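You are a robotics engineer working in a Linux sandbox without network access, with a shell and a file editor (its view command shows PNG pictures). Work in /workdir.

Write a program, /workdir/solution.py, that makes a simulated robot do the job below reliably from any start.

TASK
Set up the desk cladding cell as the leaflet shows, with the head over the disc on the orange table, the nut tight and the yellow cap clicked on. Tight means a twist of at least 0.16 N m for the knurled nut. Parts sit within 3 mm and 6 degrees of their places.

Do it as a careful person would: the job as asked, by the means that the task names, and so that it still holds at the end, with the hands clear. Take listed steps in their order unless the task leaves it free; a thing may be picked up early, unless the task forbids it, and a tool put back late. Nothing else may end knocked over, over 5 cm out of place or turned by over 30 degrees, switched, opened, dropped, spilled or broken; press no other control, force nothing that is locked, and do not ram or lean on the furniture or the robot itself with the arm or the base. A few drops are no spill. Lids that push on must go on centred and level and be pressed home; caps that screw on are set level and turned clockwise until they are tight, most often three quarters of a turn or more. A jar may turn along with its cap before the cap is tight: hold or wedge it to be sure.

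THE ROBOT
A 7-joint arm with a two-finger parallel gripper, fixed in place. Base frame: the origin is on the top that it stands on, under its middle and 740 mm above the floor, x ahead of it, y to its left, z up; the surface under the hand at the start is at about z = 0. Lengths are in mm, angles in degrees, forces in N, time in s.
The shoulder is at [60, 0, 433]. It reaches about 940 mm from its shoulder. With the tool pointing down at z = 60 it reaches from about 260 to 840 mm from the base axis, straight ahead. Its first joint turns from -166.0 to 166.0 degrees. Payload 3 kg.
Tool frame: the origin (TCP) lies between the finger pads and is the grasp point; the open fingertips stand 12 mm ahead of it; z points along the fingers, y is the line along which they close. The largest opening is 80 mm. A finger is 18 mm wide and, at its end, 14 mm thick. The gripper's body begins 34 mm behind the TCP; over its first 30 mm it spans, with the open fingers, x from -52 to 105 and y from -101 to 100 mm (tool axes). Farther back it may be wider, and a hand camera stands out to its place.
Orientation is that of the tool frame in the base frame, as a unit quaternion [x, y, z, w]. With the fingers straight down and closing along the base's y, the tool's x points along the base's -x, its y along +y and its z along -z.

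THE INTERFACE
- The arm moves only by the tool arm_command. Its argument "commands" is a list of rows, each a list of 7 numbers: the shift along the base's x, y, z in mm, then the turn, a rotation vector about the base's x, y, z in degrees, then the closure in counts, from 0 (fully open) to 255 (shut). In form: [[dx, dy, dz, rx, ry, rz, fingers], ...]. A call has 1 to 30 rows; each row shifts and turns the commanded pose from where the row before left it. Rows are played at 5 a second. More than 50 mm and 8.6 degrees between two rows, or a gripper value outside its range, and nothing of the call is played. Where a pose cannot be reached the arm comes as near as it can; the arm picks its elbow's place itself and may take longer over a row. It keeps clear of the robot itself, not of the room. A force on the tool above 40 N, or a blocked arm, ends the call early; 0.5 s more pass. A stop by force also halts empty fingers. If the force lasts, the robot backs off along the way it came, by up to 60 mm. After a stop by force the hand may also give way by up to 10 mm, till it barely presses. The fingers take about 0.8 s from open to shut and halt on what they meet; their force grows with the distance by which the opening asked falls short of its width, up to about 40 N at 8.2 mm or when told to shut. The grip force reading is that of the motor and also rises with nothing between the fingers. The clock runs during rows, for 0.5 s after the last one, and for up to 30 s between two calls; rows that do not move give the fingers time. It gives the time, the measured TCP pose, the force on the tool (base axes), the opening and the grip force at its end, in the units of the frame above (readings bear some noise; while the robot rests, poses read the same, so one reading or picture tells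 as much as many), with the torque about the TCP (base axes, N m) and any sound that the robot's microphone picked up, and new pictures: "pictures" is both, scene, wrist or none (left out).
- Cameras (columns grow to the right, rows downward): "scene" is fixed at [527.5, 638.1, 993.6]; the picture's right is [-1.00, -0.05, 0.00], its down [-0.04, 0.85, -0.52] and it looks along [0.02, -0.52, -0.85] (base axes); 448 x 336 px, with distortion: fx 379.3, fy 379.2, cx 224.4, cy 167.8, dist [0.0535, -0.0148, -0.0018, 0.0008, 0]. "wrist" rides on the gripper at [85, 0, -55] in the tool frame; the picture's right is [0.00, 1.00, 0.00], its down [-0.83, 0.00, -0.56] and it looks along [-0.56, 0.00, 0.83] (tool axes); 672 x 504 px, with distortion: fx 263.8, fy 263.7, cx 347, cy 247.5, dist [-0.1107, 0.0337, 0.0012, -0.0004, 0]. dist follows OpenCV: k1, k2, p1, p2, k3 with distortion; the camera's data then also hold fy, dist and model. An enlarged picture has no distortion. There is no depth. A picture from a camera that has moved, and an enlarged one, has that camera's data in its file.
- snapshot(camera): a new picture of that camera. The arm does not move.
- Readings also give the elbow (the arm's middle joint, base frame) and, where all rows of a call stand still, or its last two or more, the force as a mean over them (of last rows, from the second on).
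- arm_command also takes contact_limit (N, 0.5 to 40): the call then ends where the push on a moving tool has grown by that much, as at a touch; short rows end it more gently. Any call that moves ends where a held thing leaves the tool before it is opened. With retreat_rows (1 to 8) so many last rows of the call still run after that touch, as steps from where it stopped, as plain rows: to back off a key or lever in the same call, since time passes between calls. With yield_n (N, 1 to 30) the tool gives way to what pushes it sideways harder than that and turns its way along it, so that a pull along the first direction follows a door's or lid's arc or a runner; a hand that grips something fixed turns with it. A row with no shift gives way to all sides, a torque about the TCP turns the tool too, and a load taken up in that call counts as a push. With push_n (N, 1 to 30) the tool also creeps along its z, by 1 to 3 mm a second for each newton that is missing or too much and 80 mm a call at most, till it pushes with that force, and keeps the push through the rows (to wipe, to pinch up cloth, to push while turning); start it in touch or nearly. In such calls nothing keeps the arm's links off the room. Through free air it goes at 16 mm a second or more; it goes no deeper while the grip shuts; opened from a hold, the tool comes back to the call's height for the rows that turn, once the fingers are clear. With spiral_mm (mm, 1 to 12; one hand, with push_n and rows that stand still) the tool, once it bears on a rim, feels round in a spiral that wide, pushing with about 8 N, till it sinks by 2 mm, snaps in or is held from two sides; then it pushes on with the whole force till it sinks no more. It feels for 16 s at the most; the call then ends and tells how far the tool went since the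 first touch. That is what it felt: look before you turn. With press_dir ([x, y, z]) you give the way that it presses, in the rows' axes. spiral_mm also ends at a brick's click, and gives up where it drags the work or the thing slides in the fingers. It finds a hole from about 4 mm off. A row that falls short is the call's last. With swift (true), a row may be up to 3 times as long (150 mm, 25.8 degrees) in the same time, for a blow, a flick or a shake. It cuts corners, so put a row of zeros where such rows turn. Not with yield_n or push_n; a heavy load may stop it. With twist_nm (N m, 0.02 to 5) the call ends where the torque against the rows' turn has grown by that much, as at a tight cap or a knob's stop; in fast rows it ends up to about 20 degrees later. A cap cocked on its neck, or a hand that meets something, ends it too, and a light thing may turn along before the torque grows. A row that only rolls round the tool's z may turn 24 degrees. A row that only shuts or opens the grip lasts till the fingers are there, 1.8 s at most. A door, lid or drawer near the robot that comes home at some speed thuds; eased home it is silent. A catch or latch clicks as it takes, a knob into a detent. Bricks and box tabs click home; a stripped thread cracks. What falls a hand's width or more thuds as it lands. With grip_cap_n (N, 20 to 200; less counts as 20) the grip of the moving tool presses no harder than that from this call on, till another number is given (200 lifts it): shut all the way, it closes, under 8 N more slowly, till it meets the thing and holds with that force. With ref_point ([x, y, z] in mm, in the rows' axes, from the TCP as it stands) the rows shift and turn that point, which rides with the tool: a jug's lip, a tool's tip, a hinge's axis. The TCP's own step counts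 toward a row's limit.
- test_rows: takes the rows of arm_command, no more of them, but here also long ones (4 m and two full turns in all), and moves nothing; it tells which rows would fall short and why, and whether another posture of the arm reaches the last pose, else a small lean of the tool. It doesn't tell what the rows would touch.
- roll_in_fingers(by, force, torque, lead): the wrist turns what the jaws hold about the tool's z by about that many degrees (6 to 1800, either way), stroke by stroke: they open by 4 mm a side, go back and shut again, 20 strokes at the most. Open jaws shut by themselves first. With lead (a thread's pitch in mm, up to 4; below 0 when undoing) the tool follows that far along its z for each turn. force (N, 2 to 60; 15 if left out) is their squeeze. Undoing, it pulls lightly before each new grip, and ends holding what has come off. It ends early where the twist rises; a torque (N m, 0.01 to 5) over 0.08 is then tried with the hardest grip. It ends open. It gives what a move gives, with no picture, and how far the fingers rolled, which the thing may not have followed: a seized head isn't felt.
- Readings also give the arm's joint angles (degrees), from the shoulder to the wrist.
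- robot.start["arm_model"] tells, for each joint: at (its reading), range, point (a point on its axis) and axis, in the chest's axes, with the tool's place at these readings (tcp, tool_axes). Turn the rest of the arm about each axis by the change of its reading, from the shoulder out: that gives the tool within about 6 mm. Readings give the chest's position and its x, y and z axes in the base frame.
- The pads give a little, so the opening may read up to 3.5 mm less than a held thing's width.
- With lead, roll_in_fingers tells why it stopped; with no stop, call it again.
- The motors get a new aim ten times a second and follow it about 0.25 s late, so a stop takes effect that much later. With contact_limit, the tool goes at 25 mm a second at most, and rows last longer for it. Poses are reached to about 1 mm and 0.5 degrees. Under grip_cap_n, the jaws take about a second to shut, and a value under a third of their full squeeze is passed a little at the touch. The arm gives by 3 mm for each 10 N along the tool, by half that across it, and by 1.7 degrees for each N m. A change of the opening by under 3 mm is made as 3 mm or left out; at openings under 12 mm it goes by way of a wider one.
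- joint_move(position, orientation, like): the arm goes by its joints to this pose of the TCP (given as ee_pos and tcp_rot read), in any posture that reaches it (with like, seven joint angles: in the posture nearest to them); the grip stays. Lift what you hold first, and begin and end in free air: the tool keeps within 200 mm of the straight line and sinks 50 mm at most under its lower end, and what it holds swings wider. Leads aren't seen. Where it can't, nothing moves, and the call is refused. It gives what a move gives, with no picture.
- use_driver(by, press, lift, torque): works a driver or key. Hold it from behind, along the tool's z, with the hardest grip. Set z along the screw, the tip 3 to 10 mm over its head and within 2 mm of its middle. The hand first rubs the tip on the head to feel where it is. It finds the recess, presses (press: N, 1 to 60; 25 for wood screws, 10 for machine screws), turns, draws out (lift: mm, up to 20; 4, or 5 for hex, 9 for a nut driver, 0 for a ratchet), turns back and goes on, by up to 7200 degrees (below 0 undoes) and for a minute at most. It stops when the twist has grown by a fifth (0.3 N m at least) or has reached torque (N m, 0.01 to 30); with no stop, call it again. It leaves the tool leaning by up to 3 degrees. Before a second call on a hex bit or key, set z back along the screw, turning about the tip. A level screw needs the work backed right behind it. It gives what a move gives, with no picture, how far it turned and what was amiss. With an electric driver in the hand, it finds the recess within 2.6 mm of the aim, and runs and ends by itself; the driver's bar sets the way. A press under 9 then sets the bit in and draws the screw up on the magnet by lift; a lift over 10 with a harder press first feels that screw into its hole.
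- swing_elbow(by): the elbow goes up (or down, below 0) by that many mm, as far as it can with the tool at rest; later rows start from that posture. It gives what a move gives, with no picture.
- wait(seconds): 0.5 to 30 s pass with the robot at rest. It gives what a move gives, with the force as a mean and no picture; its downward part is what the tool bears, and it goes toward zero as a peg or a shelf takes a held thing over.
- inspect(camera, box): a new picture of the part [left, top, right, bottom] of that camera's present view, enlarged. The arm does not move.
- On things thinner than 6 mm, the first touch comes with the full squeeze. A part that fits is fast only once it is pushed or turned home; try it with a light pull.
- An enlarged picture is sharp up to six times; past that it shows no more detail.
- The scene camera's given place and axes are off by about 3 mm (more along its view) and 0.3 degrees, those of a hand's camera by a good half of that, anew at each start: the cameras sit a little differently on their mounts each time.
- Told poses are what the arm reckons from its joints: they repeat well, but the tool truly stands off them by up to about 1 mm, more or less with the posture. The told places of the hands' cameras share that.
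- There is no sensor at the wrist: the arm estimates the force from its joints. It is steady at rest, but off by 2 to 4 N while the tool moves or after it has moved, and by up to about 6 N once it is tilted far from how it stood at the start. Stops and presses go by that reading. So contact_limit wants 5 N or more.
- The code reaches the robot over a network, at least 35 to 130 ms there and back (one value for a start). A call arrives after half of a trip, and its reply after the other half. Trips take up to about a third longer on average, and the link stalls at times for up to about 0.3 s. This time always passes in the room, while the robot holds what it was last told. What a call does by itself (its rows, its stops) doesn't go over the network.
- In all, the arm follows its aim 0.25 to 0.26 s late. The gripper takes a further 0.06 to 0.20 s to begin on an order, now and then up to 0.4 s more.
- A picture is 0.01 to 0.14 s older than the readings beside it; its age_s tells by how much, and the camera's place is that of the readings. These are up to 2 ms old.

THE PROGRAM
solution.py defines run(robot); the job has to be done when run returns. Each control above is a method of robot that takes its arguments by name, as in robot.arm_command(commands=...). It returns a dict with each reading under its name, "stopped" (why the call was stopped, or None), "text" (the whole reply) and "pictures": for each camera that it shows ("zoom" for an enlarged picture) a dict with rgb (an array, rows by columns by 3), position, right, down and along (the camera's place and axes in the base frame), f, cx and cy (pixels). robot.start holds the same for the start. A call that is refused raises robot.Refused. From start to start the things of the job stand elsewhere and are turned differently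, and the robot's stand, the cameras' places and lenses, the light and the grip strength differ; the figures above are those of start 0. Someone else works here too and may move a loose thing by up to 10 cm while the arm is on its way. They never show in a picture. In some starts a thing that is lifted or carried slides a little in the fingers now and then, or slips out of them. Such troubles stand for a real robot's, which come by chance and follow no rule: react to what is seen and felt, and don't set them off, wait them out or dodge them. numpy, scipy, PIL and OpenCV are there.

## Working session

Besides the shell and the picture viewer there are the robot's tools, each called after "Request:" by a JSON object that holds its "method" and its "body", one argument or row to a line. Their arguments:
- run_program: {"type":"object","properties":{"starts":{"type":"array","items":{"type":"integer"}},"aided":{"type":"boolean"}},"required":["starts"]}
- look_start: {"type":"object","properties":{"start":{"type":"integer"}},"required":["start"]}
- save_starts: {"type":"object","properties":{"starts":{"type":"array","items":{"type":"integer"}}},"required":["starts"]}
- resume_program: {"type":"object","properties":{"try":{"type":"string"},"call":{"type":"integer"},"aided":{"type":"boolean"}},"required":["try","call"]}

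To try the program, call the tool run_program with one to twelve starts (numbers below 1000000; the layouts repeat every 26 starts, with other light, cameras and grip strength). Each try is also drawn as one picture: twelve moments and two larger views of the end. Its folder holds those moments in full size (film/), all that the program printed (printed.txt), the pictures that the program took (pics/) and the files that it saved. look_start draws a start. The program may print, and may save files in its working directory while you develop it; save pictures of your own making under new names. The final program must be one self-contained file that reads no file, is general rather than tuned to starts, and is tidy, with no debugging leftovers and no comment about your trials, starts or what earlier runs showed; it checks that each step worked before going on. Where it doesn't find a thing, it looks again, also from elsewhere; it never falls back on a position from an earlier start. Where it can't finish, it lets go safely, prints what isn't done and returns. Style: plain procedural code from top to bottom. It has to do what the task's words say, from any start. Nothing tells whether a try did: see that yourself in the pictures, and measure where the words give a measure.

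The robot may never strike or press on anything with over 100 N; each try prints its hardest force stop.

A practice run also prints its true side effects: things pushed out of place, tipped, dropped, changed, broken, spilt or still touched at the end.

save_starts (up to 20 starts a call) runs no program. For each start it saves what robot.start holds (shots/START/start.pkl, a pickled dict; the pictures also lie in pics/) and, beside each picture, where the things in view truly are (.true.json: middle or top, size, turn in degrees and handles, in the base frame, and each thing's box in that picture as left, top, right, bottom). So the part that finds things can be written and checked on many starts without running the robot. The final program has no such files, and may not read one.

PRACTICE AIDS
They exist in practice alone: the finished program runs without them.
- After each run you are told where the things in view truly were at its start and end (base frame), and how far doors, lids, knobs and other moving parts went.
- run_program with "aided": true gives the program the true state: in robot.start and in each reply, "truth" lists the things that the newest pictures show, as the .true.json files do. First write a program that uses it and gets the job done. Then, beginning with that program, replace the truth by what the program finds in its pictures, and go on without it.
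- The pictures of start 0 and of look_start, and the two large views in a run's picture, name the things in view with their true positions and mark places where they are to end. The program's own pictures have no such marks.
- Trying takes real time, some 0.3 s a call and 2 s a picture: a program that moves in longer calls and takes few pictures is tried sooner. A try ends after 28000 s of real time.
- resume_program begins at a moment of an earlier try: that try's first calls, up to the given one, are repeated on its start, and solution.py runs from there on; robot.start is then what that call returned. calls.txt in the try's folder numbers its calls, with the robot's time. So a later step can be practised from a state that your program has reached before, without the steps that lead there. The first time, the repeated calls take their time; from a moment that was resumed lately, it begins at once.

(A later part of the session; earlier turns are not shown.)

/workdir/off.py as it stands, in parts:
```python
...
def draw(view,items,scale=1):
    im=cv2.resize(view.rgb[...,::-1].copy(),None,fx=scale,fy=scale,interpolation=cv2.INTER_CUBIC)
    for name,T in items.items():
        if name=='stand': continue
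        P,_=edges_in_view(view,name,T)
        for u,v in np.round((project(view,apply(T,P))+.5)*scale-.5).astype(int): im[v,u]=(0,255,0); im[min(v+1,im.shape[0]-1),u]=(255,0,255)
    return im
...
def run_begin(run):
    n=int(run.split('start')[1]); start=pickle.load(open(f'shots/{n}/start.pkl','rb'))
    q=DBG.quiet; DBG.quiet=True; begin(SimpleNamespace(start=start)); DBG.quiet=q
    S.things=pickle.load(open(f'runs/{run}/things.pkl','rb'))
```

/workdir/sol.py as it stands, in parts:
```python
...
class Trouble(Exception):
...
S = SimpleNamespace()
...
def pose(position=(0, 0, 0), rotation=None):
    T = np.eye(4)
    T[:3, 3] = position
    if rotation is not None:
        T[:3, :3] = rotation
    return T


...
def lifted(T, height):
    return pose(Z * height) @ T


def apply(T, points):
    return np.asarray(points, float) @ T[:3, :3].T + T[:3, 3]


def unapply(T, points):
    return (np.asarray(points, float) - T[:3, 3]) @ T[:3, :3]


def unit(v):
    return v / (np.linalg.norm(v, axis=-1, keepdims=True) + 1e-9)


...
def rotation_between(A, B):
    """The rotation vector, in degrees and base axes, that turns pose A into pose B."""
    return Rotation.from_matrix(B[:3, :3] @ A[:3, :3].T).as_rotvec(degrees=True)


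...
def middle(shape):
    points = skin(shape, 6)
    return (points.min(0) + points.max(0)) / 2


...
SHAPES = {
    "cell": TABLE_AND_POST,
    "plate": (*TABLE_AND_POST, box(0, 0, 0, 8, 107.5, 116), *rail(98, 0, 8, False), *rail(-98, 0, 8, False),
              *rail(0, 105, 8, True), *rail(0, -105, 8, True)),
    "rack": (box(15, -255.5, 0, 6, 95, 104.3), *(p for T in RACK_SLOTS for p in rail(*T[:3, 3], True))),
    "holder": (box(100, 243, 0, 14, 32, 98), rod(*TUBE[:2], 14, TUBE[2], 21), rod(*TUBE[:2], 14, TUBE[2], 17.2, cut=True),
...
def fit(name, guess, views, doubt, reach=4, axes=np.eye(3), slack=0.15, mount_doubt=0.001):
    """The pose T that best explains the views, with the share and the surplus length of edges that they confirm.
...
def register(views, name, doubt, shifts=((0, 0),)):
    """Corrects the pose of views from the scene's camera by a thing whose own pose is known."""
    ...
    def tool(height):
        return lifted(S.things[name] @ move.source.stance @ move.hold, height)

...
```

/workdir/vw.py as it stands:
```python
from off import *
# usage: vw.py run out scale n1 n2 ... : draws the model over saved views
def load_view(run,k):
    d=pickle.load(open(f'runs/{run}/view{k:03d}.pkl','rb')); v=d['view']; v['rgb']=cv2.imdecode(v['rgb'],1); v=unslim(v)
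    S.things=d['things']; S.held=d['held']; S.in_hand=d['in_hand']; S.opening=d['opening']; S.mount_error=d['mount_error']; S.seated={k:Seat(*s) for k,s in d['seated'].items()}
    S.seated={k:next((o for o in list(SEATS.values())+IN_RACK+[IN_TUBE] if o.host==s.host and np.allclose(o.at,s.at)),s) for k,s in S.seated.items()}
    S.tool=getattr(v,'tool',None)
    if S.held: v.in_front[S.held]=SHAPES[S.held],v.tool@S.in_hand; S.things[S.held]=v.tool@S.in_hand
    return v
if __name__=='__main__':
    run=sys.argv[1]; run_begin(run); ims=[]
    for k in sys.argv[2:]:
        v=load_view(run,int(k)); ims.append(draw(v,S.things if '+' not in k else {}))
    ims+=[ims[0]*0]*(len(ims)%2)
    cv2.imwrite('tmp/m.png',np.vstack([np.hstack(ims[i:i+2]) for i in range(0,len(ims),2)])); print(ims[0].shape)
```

Request:
{"method": "run_program", "body": {
  "starts": [0,4,5,8],
  "aided": true
}}

```text
start 0: the program ran to its end; ended at 880 s after 448 calls; force stops 0; side effects: none; picture: runs/017_start0/film.png
truly, at the start (base frame, mm): workpiece disc middle [571.0, 160.0, 9.0], turned 64.0 degrees; small die block middle [788.0, 310.0, 12.0], turned 57.0 degrees; height collar middle [670.0, -109.0, 11.0], turned 56.0 degrees; head arm middle [667.0, 284.0, 11.0], turned 40.0 degrees; powder nozzle middle [588.0, -25.0, 43.0], turned -173.0 degrees; head body middle [483.0, 335.0, 24.0], turned 131.0 degrees; lens barrel middle [663.0, 83.0, 26.0], turned -135.0 degrees; green screen panel middle [277.0, -182.0, 69.0], turned -45.0 degrees; green screen panel middle [238.0, -222.0, 69.0], turned -45.0 degrees; green screen panel middle [317.0, -143.0, 69.0], turned -45.0 degrees; gold spatter guard middle [356.0, -103.0, 32.0], turned -45.0 degrees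; knurled nut middle [580.0, 247.0, 8.0], turned -36.0 degrees; yellow dust cap middle [367.0, 295.0, 8.0], turned 176.0 degrees
truly, at the end (base frame, mm): workpiece disc middle [478.0, 72.0, 47.0], turned -31.0 degrees; small die block middle [422.0, 14.0, 50.0], turned 45.0 degrees; head arm middle [506.0, 43.0, 132.0], turned -135.0 degrees; powder nozzle middle [478.0, 71.0, 111.0], turned -115.0 degrees; head body middle [477.0, 71.0, 168.0], turned -89.0 degrees; lens barrel middle [476.0, 71.0, 204.0], turned 38.0 degrees; green screen panel middle [536.0, -41.0, 71.0], turned -135.0 degrees; green screen panel middle [393.0, -46.0, 71.0], turned -45.0 degrees; green screen panel middle [540.0, 103.0, 71.0], turned -45.0 degrees; gold spatter guard middle [397.0, 98.0, 34.0], turned -135.0 degrees; knurled nut middle [535.0, 14.0, 152.0], turned 175.0 degrees; yellow dust cap middle [475.0, 72.0, 226.0], turned -9.0 degrees
The cell is set up.

start 4: the program ran to its end; ended at 565 s after 285 calls; force stops 0; side effects: none; picture: runs/017_start4/film.png
truly, at the start (base frame, mm): workpiece disc middle [305.0, 498.0, 9.0], turned 34.0 degrees; small die block middle [477.0, 367.0, 12.0], turned 119.0 degrees; height collar middle [125.0, 364.0, 11.0], turned 143.0 degrees; head arm middle [282.0, 659.0, 11.0], turned 4.0 degrees; powder nozzle middle [359.0, 629.0, 13.0], turned -149.0 degrees; head body middle [38.0, 522.0, 24.0], turned -136.0 degrees; lens barrel middle [192.0, 567.0, 22.0], turned 162.0 degrees; green screen panel middle [325.0, 67.0, 69.0], turned 0.0 degrees; green screen panel middle [325.0, 11.0, 69.0], turned 0.0 degrees; green screen panel middle [325.0, 123.0, 69.0], turned 0.0 degrees; gold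 spatter guard middle [325.0, 179.0, 32.0], turned 0.0 degrees; knurled nut middle [471.0, 550.0, 8.0], turned -153.0 degrees; yellow dust cap middle [137.0, 635.0, 8.0], turned 147.0 degrees
truly, at the end (base frame, mm): workpiece disc middle [287.0, 388.0, 47.0], turned -10.0 degrees; small die block middle [288.0, 308.0, 50.0], turned 90.0 degrees; height collar middle [368.0, 389.0, 111.0], turned 16.0 degrees; head arm middle [328.0, 388.0, 133.0], turned -90.0 degrees; powder nozzle middle [297.0, 662.0, 13.0], turned 130.0 degrees; head body middle [38.0, 522.0, 24.0], turned -136.0 degrees; lens barrel middle [192.0, 567.0, 22.0], turned 162.0 degrees; green screen panel middle [325.0, 67.0, 69.0], turned 0.0 degrees; green screen panel middle [325.0, 11.0, 69.0], turned 0.0 degrees; green screen panel middle [325.0, 123.0, 69.0], turned 0.0 degrees; gold spatter guard middle [325.0, 179.0, 32.0], turned 0.0 degrees; knurled nut middle [368.0, 388.0, 152.0], turned -20.0 degrees; yellow dust cap middle [137.0, 635.0, 8.0], turned 147.0 degrees
Gave up: the nozzle could not be put in its place
Not done: nozzle, body, lens, cap, panel 1, panel 2, panel 3, guard

start 5: the program ran to its end; ended at 745 s after 398 calls; force stops 1, the hardest at 40 N; side effects: none; picture: runs/017_start5/film.png
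truly, at the start (base frame, mm): workpiece disc middle [349.0, 721.0, 9.0], turned 84.0 degrees; small die block middle [251.0, 421.0, 12.0], turned 82.0 degrees; height collar middle [419.0, 654.0, 11.0], turned 0.0 degrees; head arm middle [284.0, 589.0, 11.0], turned 90.0 degrees; powder nozzle middle [303.0, 426.0, 28.0], turned 82.0 degrees; head body middle [86.0, 432.0, 24.0], turned 47.0 degrees; lens barrel middle [523.0, 287.0, 22.0], turned 135.0 degrees; green screen panel middle [325.0, -33.0, 69.0], turned 0.0 degrees; green screen panel middle [325.0, -89.0, 69.0], turned 0.0 degrees; green screen panel middle [325.0, 23.0, 69.0], turned 0.0 degrees; gold spatter guard middle [325.0, 79.0, 32.0], turned 0.0 degrees; knurled nut middle [159.0, 408.0, 8.0], turned -88.0 degrees; yellow dust cap middle [266.0, 528.0, 8.0], turned -77.0 degrees
truly, at the end (base frame, mm): workpiece disc middle [288.0, 288.0, 47.0], turned -117.0 degrees; small die block middle [288.0, 208.0, 50.0], turned 90.0 degrees; height collar middle [368.0, 288.0, 111.0], turned -43.0 degrees; head arm middle [328.0, 288.0, 132.0], turned -90.0 degrees; powder nozzle middle [289.0, 288.0, 112.0], turned -30.0 degrees; head body middle [287.0, 288.0, 169.0], turned -48.0 degrees; lens barrel middle [286.0, 288.0, 204.0], turned 9.0 degrees; green screen panel middle [325.0, -33.0, 69.0], turned 0.0 degrees; green screen panel middle [325.0, -89.0, 69.0], turned 0.0 degrees; green screen panel middle [305.0, 355.0, 78.0], turned 0.0 degrees; gold spatter guard middle [325.0, 79.0, 32.0], turned 0.0 degrees; knurled nut middle [368.0, 288.0, 152.0], turned -18.0 degrees; yellow dust cap middle [286.0, 288.0, 226.0], turned 175.0 degrees
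Gave up: the panel 1 is nowhere to be seen
Not done: panel 1, panel 2, panel 3, guard

start 8: the program ran to its end; ended at 1192 s after 607 calls; force stops 0; side effects: none; picture: runs/017_start8/film.png
truly, at the start (base frame, mm): workpiece disc middle [655.0, 485.0, 9.0], turned 45.0 degrees; small die block middle [644.0, 303.0, 12.0], turned 6.0 degrees; height collar middle [422.0, 330.0, 11.0], turned 133.0 degrees; head arm middle [737.0, 245.0, 11.0], turned -42.0 degrees; powder nozzle middle [672.0, 46.0, 43.0], turned -137.0 degrees; head body middle [824.0, 154.0, 24.0], turned 68.0 degrees; lens barrel middle [411.0, 222.0, 22.0], turned -129.0 degrees; green screen panel middle [348.0, -112.0, 69.0], turned -45.0 degrees; green screen panel middle [308.0, -151.0, 69.0], turned -45.0 degrees; green screen panel middle [388.0, -72.0, 69.0], turned -45.0 degrees; gold spatter guard middle [427.0, -32.0, 32.0], turned -45.0 degrees; knurled nut middle [628.0, 9.0, 8.0], turned 49.0 degrees; yellow dust cap middle [483.0, 301.0, 8.0], turned 97.0 degrees
truly, at the end (base frame, mm): workpiece disc middle [548.0, 141.0, 47.0], turned 31.0 degrees; small die block middle [492.0, 85.0, 50.0], turned -135.0 degrees; height collar middle [605.0, 85.0, 111.0], turned -159.0 degrees; head arm middle [577.0, 114.0, 132.0], turned -135.0 degrees; powder nozzle middle [549.0, 141.0, 111.0], turned 179.0 degrees; head body middle [549.0, 142.0, 168.0], turned -66.0 degrees; lens barrel middle [548.0, 142.0, 204.0], turned 115.0 degrees; green screen panel middle [348.0, -112.0, 69.0], turned -45.0 degrees; green screen panel middle [308.0, -151.0, 69.0], turned -45.0 degrees; green screen panel middle [388.0, -72.0, 69.0], turned -45.0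 degrees; gold spatter guard middle [427.0, -32.0, 32.0], turned -45.0 degrees; knurled nut middle [605.0, 85.0, 152.0], turned 22.0 degrees; yellow dust cap middle [548.0, 143.0, 226.0], turned -164.0 degrees
Gave up: the panel 1 could not be put in its place
Not done: panel 1, panel 2, panel 3, guard
```

```bash
cd /workdir; python3 lg.py 017 'TROUBLE|FINAL|refused' | cut -c1-420 | awk '{k=$0; sub(/^[0-9]+ /,"",k); if(k!=p) print; p=k}' | head -60
```

```text
== 017_start0
496 TROUBLE the lens lies a little differently
608 TROUBLE the panel 1 does not go in
835 TROUBLE the guard does not go in
880 FINAL disc [-0.2 1.8 0.2] tilt 0; block [0.2 0.5 0.2] tilt 0; collar [0.1 0.3 0.2] tilt 1; arm [-0.6 1.1 -0.8] tilt 1; nut [0. 0.4 0.7] tilt 0; nozzle [-0.2 0.8 -1.8] tilt 1; body [-1.2 0.9 -1.8] 
== 017_start4
76 TROUBLE the disc slipped in the fingers
425 TROUBLE the nozzle is not where it was
565 FINAL disc [-1.7 0.1 -0.5] tilt 180; block [-0.5 0.1 -0.5] tilt 0; collar [-0.7 1.3 -0.5] tilt 0; arm [-0.7 0.2 -0.5] tilt 1; nut [-0.9 0.3 -0.] tilt 0; nozzle [8.3 274.1 -100.5] tilt 78; body [-2
== 017_start5
110 refused 3 [41. 44. 7. 107. 25. 64. 26.] [46. 36. 1. 107. 83. 56. -136.]
155 TROUBLE the block slipped in the fingers
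542 TROUBLE the body slipped in the fingers
588 TROUBLE the lens has slid in the fingers
675 TROUBLE the panel 1 has slid in the fingers
709 TROUBLE the panel 1 does not sit right
745 FINAL disc [-0.5 -0.5 -0.1] tilt 0; block [-0.5 -0.5 -0.1] tilt 0; collar [-0.5 -0.5 -0.1] tilt 1; arm [-0.5 -0.5 -1.1] tilt 1; nut [-0.7 -0.5 0.4] tilt 0; nozzle [0.5 -0.5 -1.1] tilt 1; body [-1.
== 017_start8
107 TROUBLE the block has slid in the fingers
256 TROUBLE the nozzle slipped in the fingers
319 TROUBLE the nozzle is not where it was
331 TROUBLE the nozzle lies a little differently
656 TROUBLE the lens slipped in the fingers
682 TROUBLE the lens has slid in the fingers
775 TROUBLE the panel 1 has slid in the fingers
800 TROUBLE the panel 1 does not go in
850 TROUBLE the panel 1 has slid in the fingers
923 TROUBLE the panel 1 does not go in
1192 FINAL disc [-1.4 -0.2 1.] tilt 0; block [-0.6 0.2 1.] tilt 0; collar [-0.8 0.5 1.] tilt 1; arm [-0.6 1.2 -0.] tilt 1; nut [-0.9 0.6 1.5] tilt 0; nozzle [-0.4 -0.2 -1.] tilt 1; body [-0.3 0.9 -1.]
```

```bash
cd /workdir && python3 lg.py 017_start0 'held|register|seated|at seat' | sed -E 's/share //; s/moved //' | cut -c1-165 | awk 'NR<4 || /seated|at seat/ || /panel|guard|nozzle|lens/' | head -70
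```

```text
== 017_start0
32 register plate 0.73 [2.76 10.53 -2.63] [-545 6 -718 -1175 -1067 1202 -567 -721 -894 -1408 -10 -375 -994 -1133 -1287 -559 -199 -903 -1153 -1141 -626 -744 -394 -934
71 register cell 0.73 [0.26 -0.58 0.3] [66]
83 seated disc 0.64 0.09 TRUE-EST [-0.8 1.5 -0.7] tilt 0/0.1
121 seated block 0.63 0.9 TRUE-EST [-0.4 -0.1 0.3] tilt 0/0.7
164 seated collar 1.35 0.57 TRUE-EST [-0.2 0.6 0.6] tilt 0/0.6
204 seated arm 1.75 1.67 TRUE-EST [-0.5 0.5 0.4] tilt 2/1.7
396 seated nut 0.2 0.0 TRUE-EST [0.1 0.1 -0.2] tilt 0/0.0
414 held nozzle 0.62 1 [0.21 0.14 -0.32] [-0.13 0.65 -0.02] first 0.62 0.69 TRUE-EST [-0.9 0.6 0.4] tilt 1/1.2
417 held nozzle 0.62 1 [0.02 0.01 -0.16] [-0.07 -0.28 -0.01] first 0.62 0.6 TRUE-EST [-0.7 0.3 0.7] tilt 0/0.5
435 seated nozzle 1.19 0.35 TRUE-EST [-0.1 -0.1 1.5] tilt 1/0.3
457 register nozzle 0.46 [0.18 -1.58 0.02] [1]
460 register nozzle 0.5 [-0.3 -1.25 0.06] [3]
484 seated body 2.68 1.8 TRUE-EST [0. 0.2 0.2] tilt 1/1.8
520 held lens 0.52 1 [-0.33 -0.15 -0.76] [0.02 -2.19 -0.] first 0.52 0.57 TRUE-EST [0.1 -0.2 -0.6] tilt 2/1.3
523 held lens 0.57 1 [0.24 -0.07 0.13] [-0.06 -1.25 0.01] first 0.57 0.6 TRUE-EST [-0.1 0.3 -0.1] tilt 1/1.4
532 seated lens 0.9 1.41 TRUE-EST [-0.4 -0. -0.4] tilt 1/1.4
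553 register lens 0.51 [-0.21 -1.07 0.32] [18]
556 register lens 0.5 [-0.02 -1.06 0.22] [10]
568 seated cap 0.0 0.0 TRUE-EST [-1.2 0.6 0.8] tilt 1/0.0
598 held panel 1 0.69 1 [-0.39 -0.09 -0.16] [0.03 -0.03 0.05] first 0.69 0.71 TRUE-EST [-0.4 0.2 -0.3] tilt 0/0.2
601 held panel 1 0.68 1 [0.5 0.34 -0.28] [-0.48 0.26 -0.07] first 0.68 0.69 TRUE-EST [-0.6 -0.4 -0.3] tilt 0/0.4
621 held panel 1 0.69 1 [-0.59 -0.17 0.45] [0.38 -0.57 0.03] first 0.69 0.72 TRUE-EST [-0.4 0.9 -0.2] tilt 1/0.9
625 held panel 1 0.7 1 [0.1 -0.02 0.05] [-0.08 0.27 0.06] first 0.7 0.75 TRUE-EST [-0.7 -0.1 -0.] tilt 0/0.3
638 at seat panel 1 plate [0.72 0.5 0.47 0.3 0.25 0.2 0.19 0.21 0.28 0.14 0.25 0.18 0.28 0.17 0.35] [-1.1 -0.22 -0.55] [0.12 0. -0.24]
638 seated panel 1 1.25 0.27 TRUE-EST [-0.7 0.3 0.6] tilt 0/0.1
674 held panel 2 0.55 1 [2.23 -0.3 -1.02] [0.12 0. 0.11] first 0.55 0.65 TRUE-EST [-0.8 1.2 -0.6] tilt 0/0.2
677 held panel 2 0.58 1 [0.32 -0.23 0.02] [0.11 0.05 0.11] first 0.58 0.63 TRUE-EST [-0.2 1.1 -0.8] tilt 0/0.3
690 at seat panel 2 plate [0.67 0.42 0.38 0.16 0.21 0.19 0.16 0.25 0.13 0.21 0.2 0.21 0.18 0.23 0.14] [-0.63 0.39 -0.89] [-0.02 0.08 0.21]
690 seated panel 2 1.16 0.22 TRUE-EST [0.2 1.2 1.1] tilt 0/0.1
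722 held guard 0.74 1 [-0.98 -0.23 -0.54] [0.18 0.43 -0.04] first 0.74 0.75 TRUE-EST [-0.7 1.4 -0.1] tilt 0/0.4
725 held guard 0.78 1 [-0.18 -0.11 -0.1] [0.21 -0.02 0.07] first 0.78 0.82 TRUE-EST [-0.8 0.9 0.6] tilt 0/0.2
738 at seat guard rack [0.86 0.53 0.83 0.53 0.43 0.22 0.26 0.27 0.23 0.25 0.27 0.21 0.28 0.17 0.28] [-0.62 0. -1.11] [0.09 0.41 -0.06]
738 seated guard 1.27 0.42 TRUE-EST [-1.1 1.6 0.7] tilt 0/0.4
768 held panel 3 0.68 1 [0.27 -0.27 0.17] [0.23 -0.32 0.03] first 0.68 0.71 TRUE-EST [1.8 -0.8 -0.9] tilt 0/0.5
771 held panel 3 0.77 1 [-1.41 -0.16 -0.58] [0.16 0.1 0.08] first 0.77 0.82 TRUE-EST [-0. 0.9 -0.5] tilt 0/0.1
784 at seat panel 3 plate [0.79 0.47 0.63 0.14 0.29 0.16 0.17 0.21 0.29 0.2 0.18 0.12 0.23 0.16 0.35] [0.28 -0.38 -1.02] [-0.34 0.05 -0.05]
784 seated panel 3 1.12 0.35 TRUE-EST [-0. 1.3 1.6] tilt 0/0.3
824 held guard 0.8 1 [1.69 -0.06 -0.95] [-0.03 -1.01 0.13] first 0.8 0.89 TRUE-EST [0.3 0.6 0.9] tilt 1/1.1
828 held guard 0.79 1 [0.22 -0.03 -0.36] [-0.12 0.15 -0.11] first 0.79 0.87 TRUE-EST [0.4 -0.2 0.4] tilt 0/0.4
854 held guard 0.75 1 [0.78 0.02 -1.67] [0.12 3.85 0.14] first 0.75 0.8 TRUE-EST [0.4 0.2 1.2] tilt 4/3.8
857 held guard 0.75 1 [0.63 -0.08 -0.37] [-0. 0.39 -0.13] first 0.75 0.8 TRUE-EST [0.3 0.3 0.6] tilt 1/0.5
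874 at seat guard plate [0.69 0.71 0.42 0.49 0.44 0.28 0.4 0.55 0.21 0.22 0.27 0.45 0.56 0.25 0.22] [0.25 0.07 -0.48] [0.85 0.08 0.09]
874 seated guard 0.54 0.86 TRUE-EST [-0.7 0.9 0.7] tilt 0/0.9
```

```bash
cd /workdir && python3 lg.py 017_start0 'host|steer|short|register|\. \[|truth' -v 596:609 | sed -E 's/ q \[[^]]*\]//' | cut -c1-150;  python3 lg.py 017_start0 'host|steer|short|register|\. \[|truth|plan' -v 784:875 | grep -E '^(82[4-9]|83[0-5]|85[4-9]|86[0-5]|784)' | sed -E 's/ q \[[^]]*\]//' | cut -c1-150
```

```text
== 017_start0
596 . [561.5 81.8 289.8] F [0.3 0.3 -0.4] op 3.6 40.2
597 . [561.1 81.5 244.8] F [0.4 -0.9 -0.5] op 3.6 39.9
598 . [561.7 81.7 199.3] F [0.4 0.1 -1.7] op 3.6 39.7
598 host plate share 0.66 moved [0.23 -0.08 -0.57] [-0.32 -0.21 -0.01]
598 register plate 0.65 [-0.21 -0.2 0.41] [296]
601 . [561.1 82.7 160.0] F [0.1 0.0 -1.7] op 3.6 40.0
601 host plate share 0.65 moved [0.05 0.05 -0.05] [-0.28 -0.19 -0.01]
601 register plate 0.61 [-0.29 -0.29 0.51] [175]
603 . [561.7 82.7 156.3] F [0.6 -0.2 -0.8] op 3.6 39.9
604 . [561.9 81.6 153.7] F [1.1 0.0 -1.1] op 3.6 40.1
606 . [561.7 81.1 150.5] F [1.0 -0.5 -0.8] op 3.6 39.4
606 steer [-0.36 0.98 0.46] [-0.74 -0.12 0.]
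608 . [561.6 82.5 146.1] F [0.9 -0.2 1.3] op 3.6 39.9 stopped in row 7: TOUCH
608 short [0.76 0.27 13.54] [0.9 -0.2 1.3]
608 short [0.76 0.27 13.54] [0.9 -0.2 1.3]
609 . [560.9 81.4 225.5] F [0.4 0.2 -2.6] op 3.6 39.8
784 . [522.3 19.9 315.6] F [0.0 -1.1 -1.2] op 15.7 0.1
784 register plate 0.56 [-0.09 0.02 0.05] [77]
784 plan guard to plate final cost 2.74 0.43 0.56 grip [30. 0. 48.] leans [0 0] askew [0 0] drop 0.0
824 . [376.2 75.9 125.2] F [0.5 0.4 -1.1] op 3.6 39.7
824 truth gold spatter guard [399.0 99.0 102.0] yaw -135.0 tilt 1
824 host plate share 0.5 moved [-0.08 1.55 0.35] [0.04 -0.03 -0.]
824 register plate 0.6 [-0.13 -1.24 0.5] [133]
828 . [374.8 76.3 86.0] F [-0.7 -0.7 -1.6] op 3.6 39.8
828 truth gold spatter guard [398.0 99.0 63.0] yaw -135.0 tilt 0
828 host plate share 0.55 moved [-0.03 0.27 0.15] [0.03 -0.01 -0.02]
828 register plate 0.61 [-0.16 -1.41 0.23] [109]
829 . [374.7 75.8 81.5] F [-0.1 -0.5 -0.6] op 3.6 39.8
829 truth gold spatter guard [398.0 99.0 58.0] yaw -135.0 tilt 0
830 . [374.7 76.0 79.0] F [0.0 -0.2 -1.0] op 3.6 39.7
830 truth gold spatter guard [398.0 99.0 56.0] yaw -135.0 tilt 0
831 . [375.3 75.5 75.8] F [0.0 -0.3 -0.8] op 3.6 40.4
831 truth gold spatter guard [398.0 98.0 53.0] yaw -135.0 tilt 0
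831 steer [-0.36 0.27 0.59] [0.3 -0.42 0.]
835 . [375.3 75.6 61.3] F [0.2 0.1 -0.6] op 3.6 39.8 stopped in row 14: TOUCH
835 truth gold spatter guard [399.0 99.0 41.0] yaw -135.0 tilt 5
835 short [0.88 0.37 3.91] [0.2 0.1 -0.6]
835 short [0.88 0.37 3.91] [0.2 0.1 -0.6]
854 . [374.3 76.2 123.4] F [0.7 -0.2 -1.3] op 3.6 40.4
854 truth gold spatter guard [398.0 100.0 103.0] yaw -135.0 tilt 4
854 host plate share 0.53 moved [-0.02 -0.15 -0.25] [0.01 0.09 -0.]
854 register plate 0.6 [-0.17 -1.36 0.41] [130]
857 . [375.1 75.7 85.8] F [0.9 0.0 -1.5] op 3.6 40.6
857 truth gold spatter guard [398.0 99.0 63.0] yaw -135.0 tilt 1
857 host plate share 0.59 moved [0.1 -0.07 -0.01] [-0.05 -0.01 0.02]
857 register plate 0.63 [-0.08 -1.37 0.26] [124]
859 . [375.4 76.1 82.4] F [1.9 -0.1 -1.2] op 3.6 39.9
859 truth gold spatter guard [398.0 99.0 60.0] yaw -135.0 tilt 0
860 . [375.0 75.2 78.9] F [1.7 -0.7 -1.1] op 3.6 39.9
860 truth gold spatter guard [398.0 98.0 56.0] yaw -135.0 tilt 0
861 . [374.9 75.1 76.0] F [1.4 -0.7 -1.3] op 3.6 40.0
861 truth gold spatter guard [397.0 98.0 53.0] yaw -135.0 tilt 0
861 steer [0.52 0.03 0.3] [0.24 -0.8 0.]
864 . [374.9 74.8 56.8] F [-0.4 0.4 -1.4] op 3.6 39.8 stopped in row 14: TOUCH
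864 truth gold spatter guard [397.0 97.0 34.0] yaw -135.0 tilt 0
864 short [-0.52 -0.33 -1.] [-0.4 0.4 -1.4]
864 short [-0.52 -0.33 -1.] [-0.4 0.4 -1.4]
865 . [374.8 74.7 56.8] F [-0.4 0.2 -1.1] op 3.6 40.0
```

```bash
cd /workdir && python3 lg.py 017_start5 'held|plan|short|TROUBLE|seat|register|grip' 640:730 | sed -E 's/share //; s/moved //' | cut -c1-185;  python3 lg.py 017_start8 'held|plan|short|TROUBLE|seat|grip' 740:1190 | sed -E 's/share //; s/moved //' | cut -c1-175 | uniq | head -40
```

```text
== 017_start5
645 seated cap 0.0 0.0 TRUE-EST [-0.7 -1.2 1.] tilt 1/0.0
645 plan panel 1 to plate final cost 3.61 0.39 0.26 grip [60. 0. 121.] leans [10 10] askew [0 0] drop 0.0
664 grip panel 1 4 3.6 [0.3 1.8 0.3]
675 register plate 0.56 [0.03 -0.25 0.67] [155]
675 held panel 1 0.7 21 [-7.87 0.13 8.91] [-0.21 -4.77 -0.02] first 0.33 0.26 TRUE-EST [-1.1 -0.4 5.] tilt 5/4.9
675 TROUBLE the panel 1 has slid in the fingers
679 plan panel 1 to plate final cost 5.92 0.0 2.96 grip [59.38 0.13 126.03] leans [15 14] askew [0 0] drop 0.0
694 register plate 0.55 [-0.24 -0.17 0.47] [138]
694 held panel 1 0.67 1 [-0.48 0. -0.53] [0.05 0.11 0.02] first 0.67 0.66 TRUE-EST [-1.1 -0.4 4.9] tilt 0/0.1
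697 register plate 0.54 [-0.74 0.02 -1.27] [98]
697 held panel 1 0.74 1 [0.46 0.05 -0.35] [-0.09 -0.15 0.05] first 0.74 0.77 TRUE-EST [-1.7 -0.1 4.1] tilt 0/0.2
704 short [-1. 0.84 0.7] [2. 0.9 5.]
704 short [-1. 0.84 0.7] [2. 0.9 5.]
709 register plate 0.51 [-0.38 0.66 0.16] [95]
709 at seat panel 1 plate [0.21 0.22 0.14 0.16 0.12 0.3 0.11 0.28 0.13 0.16 0.19 0.19 0.2 0.17 0.16] [5.63 1.3 8.17] [-0.45 5.66 -0.45]
709 TROUBLE the panel 1 does not sit right
== 017_start8
744 seated cap 0.0 0.0 TRUE-EST [-0.2 1.3 1.] tilt 1/0.0
744 plan panel 1 to plate final cost 1.96 0.2 0.0 grip [-30. 0. 121.] leans [0 0] askew [0 0] drop 0.0
763 grip panel 1 4 3.5 [0.2 -1.1 2.7]
775 held panel 1 0.61 21 [1.88 0.13 1.51] [-0.28 4.11 0.22] first 0.42 0.3 TRUE-EST [1.5 -0.3 -2.1] tilt 4/4.2
775 TROUBLE the panel 1 has slid in the fingers
779 plan panel 1 to plate final cost 4.41 0.0 2.65 grip [-32.01 0.04 120.47] leans [4 4] askew [0 0] drop 0.0
792 held panel 1 0.53 1 [-0.6 0. 0.04] [-0.03 -0.04 -0.03] first 0.53 0.58 TRUE-EST [1.7 -1.2 -1.6] tilt 0/0.3
795 held panel 1 0.56 1 [-0.22 -0.31 0.32] [0.36 0.12 0.03] first 0.56 0.58 TRUE-EST [2.3 -1.7 -1.3] tilt 0/0.1
800 short [1.65 -0.3 15.5] [-1.4 -1.2 0.8]
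800 TROUBLE the panel 1 does not go in
802 plan panel 1 to plate final cost 6.86 0.0 5.1 grip [-32.94 -0.01 120.72] leans [5 4] askew [0 0] drop 0.0
815 held panel 1 0.58 1 [0.37 0.2 -0.11] [-0.33 -0.11 0.07] first 0.58 0.6 TRUE-EST [1.5 -1.2 -1.3] tilt 0/0.5
818 held panel 1 0.58 1 [0.6 0.11 -0.26] [-0.04 0.3 -0.02] first 0.58 0.64 TRUE-EST [1.3 -0.3 -1.6] tilt 0/0.2
822 short [0.94 0.38 16.4] [-1.4 -1.4 3.4]
822 TROUBLE the panel 1 does not go in
824 plan panel 1 to rack stopover cost 7.92 0.0 0.21 grip [-32.13 0.05 120.32] leans [5 4] askew [0 0] drop 0.0
850 held panel 1 0.59 21 [4.31 -0.38 5.58] [0.48 3.43 -0.02] first 0.27 0.13 TRUE-EST [1.6 -0.9 -1.4] tilt 4/3.2
850 TROUBLE the panel 1 has slid in the fingers
853 plan panel 1 to rack stopover cost 8.24 0.0 0.23 grip [-32.02 -0.08 124.41] leans [8 8] askew [0 0] drop 0.0
866 held panel 1 0.53 1 [0.04 -0.31 0.09] [0.15 0.24 0.15] first 0.53 0.63 TRUE-EST [0.7 -1.2 -0.1] tilt 0/0.2
869 held panel 1 0.61 1 [0.29 0.11 1.11] [-0.16 0.14 -0.03] first 0.61 0.66 TRUE-EST [0.9 -0.5 0.9] tilt 0/0.3
875 short [0.91 -0.85 1.03] [-0.1 -1.2 2.6]
880 at seat panel 1 rack [0.58 0.54 0.34 0.31 0.2 0.16 0.18 0.17 0.23 0.15 0.16 0.15 0.18 0.12 0.22] [1.09 -0.56 -0.24] [0.18 0.1 -0.11]
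880 seated panel 1 1.25 0.24 TRUE-EST [1.4 0.2 2.6] tilt 0/0.2
880 plan panel 1 to plate final cost 2.29 0.13 0.0 grip [-40. 0. 121.] leans [0 0] askew [0 0] drop 0.0
901 grip panel 1 4 3.5 [0.7 -0.8 2.3]
913 held panel 1 0.42 21 [-0.73 -0.09 -0.28] [-0.05 -0.11 0.09] first 0.42 0.28 TRUE-EST [1.9 -1.6 1.8] tilt 1/0.3
917 held panel 1 0.55 1 [-0.39 -0. 0.34] [-0.01 0.32 0.03] first 0.55 0.52 TRUE-EST [1.9 -2.2 1.9] tilt 1/0.2
923 short [0.81 0.4 11.13] [0. -0.5 5.]
923 TROUBLE the panel 1 does not go in
925 plan panel 1 to plate final cost 4.68 0.0 2.52 grip [-41.99 0.07 121.09] leans [1 0] askew [0 0] drop 0.0
940 held panel 1 0.44 21 [0.44 -0.13 0.79] [0.1 0.44 0.07] first 0.44 0.28 TRUE-EST [2.4 -1.7 3.2] tilt 1/0.5
945 held panel 1 0.53 21 [-0.2 0.01 0.47] [-0.06 0.17 -0.01] first 0.53 0.47 TRUE-EST [1.8 -1.7 3.5] tilt 0/0.1
954 short [0.81 -0.14 10.37] [0.1 -1.6 4.]
954 TROUBLE the panel 1 does not go in
955 plan panel 1 to plate final cost 7.18 0.0 5.02 grip [-42.39 0.12 121.9] leans [2 1] askew [0 0] drop 0.0
970 held panel 1 0.42 21 [0.27 0.01 -0.2] [-0.02 -0.42 0.09] first 0.42 0.27 TRUE-EST [1.9 -1.6 3.2] tilt 0/0.7
974 held panel 1 0.53 21 [0.08 0.04 0.21] [-0.01 0.24 -0.07] first 0.53 0.44 TRUE-EST [1.6 -1.1 3.5] tilt 0/0.1
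982 short [0.4 0.37 10.18] [-0.7 0. 4.1]
```

```bash
cd /workdir && python3 lg.py 017_start5 'view [0-9]' 694:710 | tr '\n' ' '; python3 lg.py 017_start8 'view [0-9]' 815:820| tr '\n' ' '; python3 lg.py 017_start8 'view [0-9]' 944:946| tr '\n' ' '; cat > vw2.py <<'E'
from vw import *
# usage: vw2.py scale run:k[+] ... : draws the held part (or all with !) over saved views
ims=[]; sc=float(sys.argv[1])
for a in sys.argv[2:]:
    run,k=a.split(':'); run_begin(run); v=load_view(run,int(k.strip('+!')))
    items={} if '+' in k else S.things if '!' in k or not S.held else {S.held:S.things[S.held]}
    im=draw(v,items,sc*672/v.rgb.shape[1]); ims.append(cv2.resize(im,(int(672*sc),int(504*sc))))
ims+=[ims[0]*0]*(len(ims)%2)
cv2.imwrite('tmp/m.png',np.vstack([np.hstack(ims[i:i+2]) for i in range(0,len(ims),2)]))
E
```

```text
== 017_start5 694 view 103 694 view 104 697 view 105 697 view 106 709 view 107 709 view 108 == 017_start8 815 view 126 815 view 127 818 view 128 818 view 129 == 017_start8 945 view 146 945 view 147 
```

```bash
cd /workdir && python3 vw2.py 1.1 017_start5:106 017_start5:108+ 017_start8:129 017_start8:147
```

```text
(no output)
```

View /workdir/tmp/m.png

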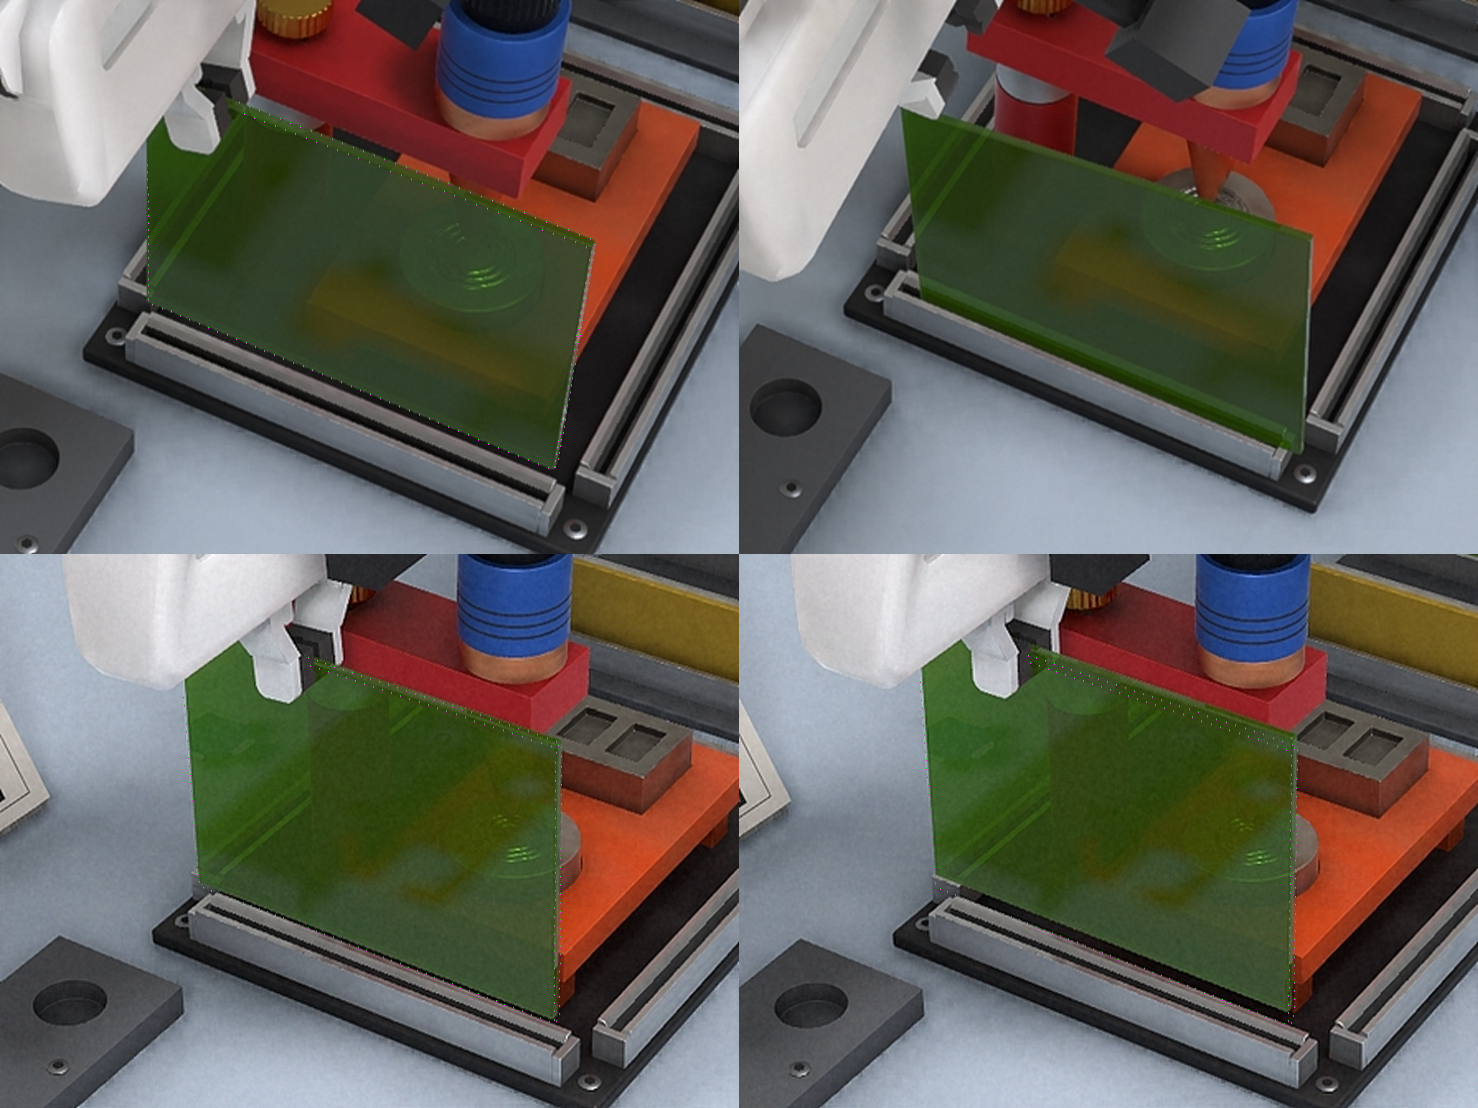

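```bash
cd /workdir && cat > t17.py <<'E'
from vw import *
run,k=sys.argv[1],int(sys.argv[2]); run_begin(run)
w=load_view(run,k); a=load_view(run,k+1); name=S.held; host='plate'
register([a],host,1.5); tool=w.tool; T0=tool@S.in_hand; mid=middle(SHAPES[name])
for views,lab in ([w,a],'both'),([a],'scene'),([w],'wrist'):
  for dz in 0,3,6:
    T=lifted(T0,dz); r=fit(name,T,views,[2,.3,1.5,.3,2,.3],4,tool[:3,:3],.05)
    d=np.linalg.inv(T0)@r.T; print(lab,dz,apply(d,mid)-mid,rotation_between(pose(),d),round(r.share,2),round(r.newest,2),round(r.surplus))
print('ray in sheet frame',unit(unapply(T0,a.T[:3,3])-mid))
ims=[draw(a,{name:T,host:S.things[host]},3) for T in (T0,fit(name,lifted(T0,3),[a],[2,.3,1.5,.3,2,.3],4,tool[:3,:3],.05).T)]
cv2.imwrite('tmp/m.png',np.hstack([i[130:1000,200:1150] for i in ims]))
E
python3 t17.py 017_start5 105; python3 t17.py 017_start8 146
```

```text
[0s 0r] register plate 0.54 [-0.63  0.21 -1.09] [98]
both 0 [-0.25  0.05  0.58] [ 0.07 -0.16 -0.06] 0.75 0.77 80
both 3 [-0.32  0.04  1.38] [ 0.04 -0.14 -0.09] 0.74 0.77 78
both 6 [-0.2  -0.09  5.59] [-0.1  -0.26 -0.08] 0.6 0.6 40
scene 0 [-0.23 -0.02  0.51] [ 0.08 -0.16 -0.06] 0.75 0.77 60
scene 3 [-0.33  0.05  1.42] [ 0.03 -0.14 -0.09] 0.75 0.77 59
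scene 6 [-0.23 -0.01  5.76] [-0.13 -0.26 -0.07] 0.59 0.6 27
wrist 0 [-0.  0. -0.] [ 0.01  0.24 -0.03] 0.7 0.74 19
wrist 3 [0.   0.   2.77] [-0.    0.29 -0.05] 0.67 0.72 17
wrist 6 [ 0.08 -0.    5.63] [-0.    0.25 -0.04] 0.59 0.63 10
ray in sheet frame [-0.24  0.6   0.76]
[0s 0r] register plate 0.57 [0.11 0.13 0.87] [94]
both 0 [ 0.34  0.01 -0.39] [0.07 0.14 0.  ] 0.54 0.46 28
both 3 [-0.37  0.15  4.46] [0.21 0.38 0.03] 0.59 0.64 46
both 6 [-0.2   0.12  5.14] [0.23 0.39 0.  ] 0.58 0.63 43
scene 0 [ 0.09  0.02 -0.45] [ 0.03  0.11 -0.04] 0.46 0.47 1
scene 3 [-0.12  0.09  4.71] [0.26 0.37 0.01] 0.62 0.64 34
scene 6 [0.06 0.02 5.43] [ 0.29  0.36 -0.02] 0.61 0.63 32
wrist 0 [ 0.34 -0.   -0.13] [0.05 0.11 0.01] 0.62 0.64 23
wrist 3 [-0.55  0.02  2.42] [ 0.04 -0.39  0.  ] 0.6 0.62 20
wrist 6 [-0.28  0.01  5.36] [ 0.04 -1.52 -0.01] 0.55 0.57 13
ray in sheet frame [ 0.48 -0.67  0.57]
```

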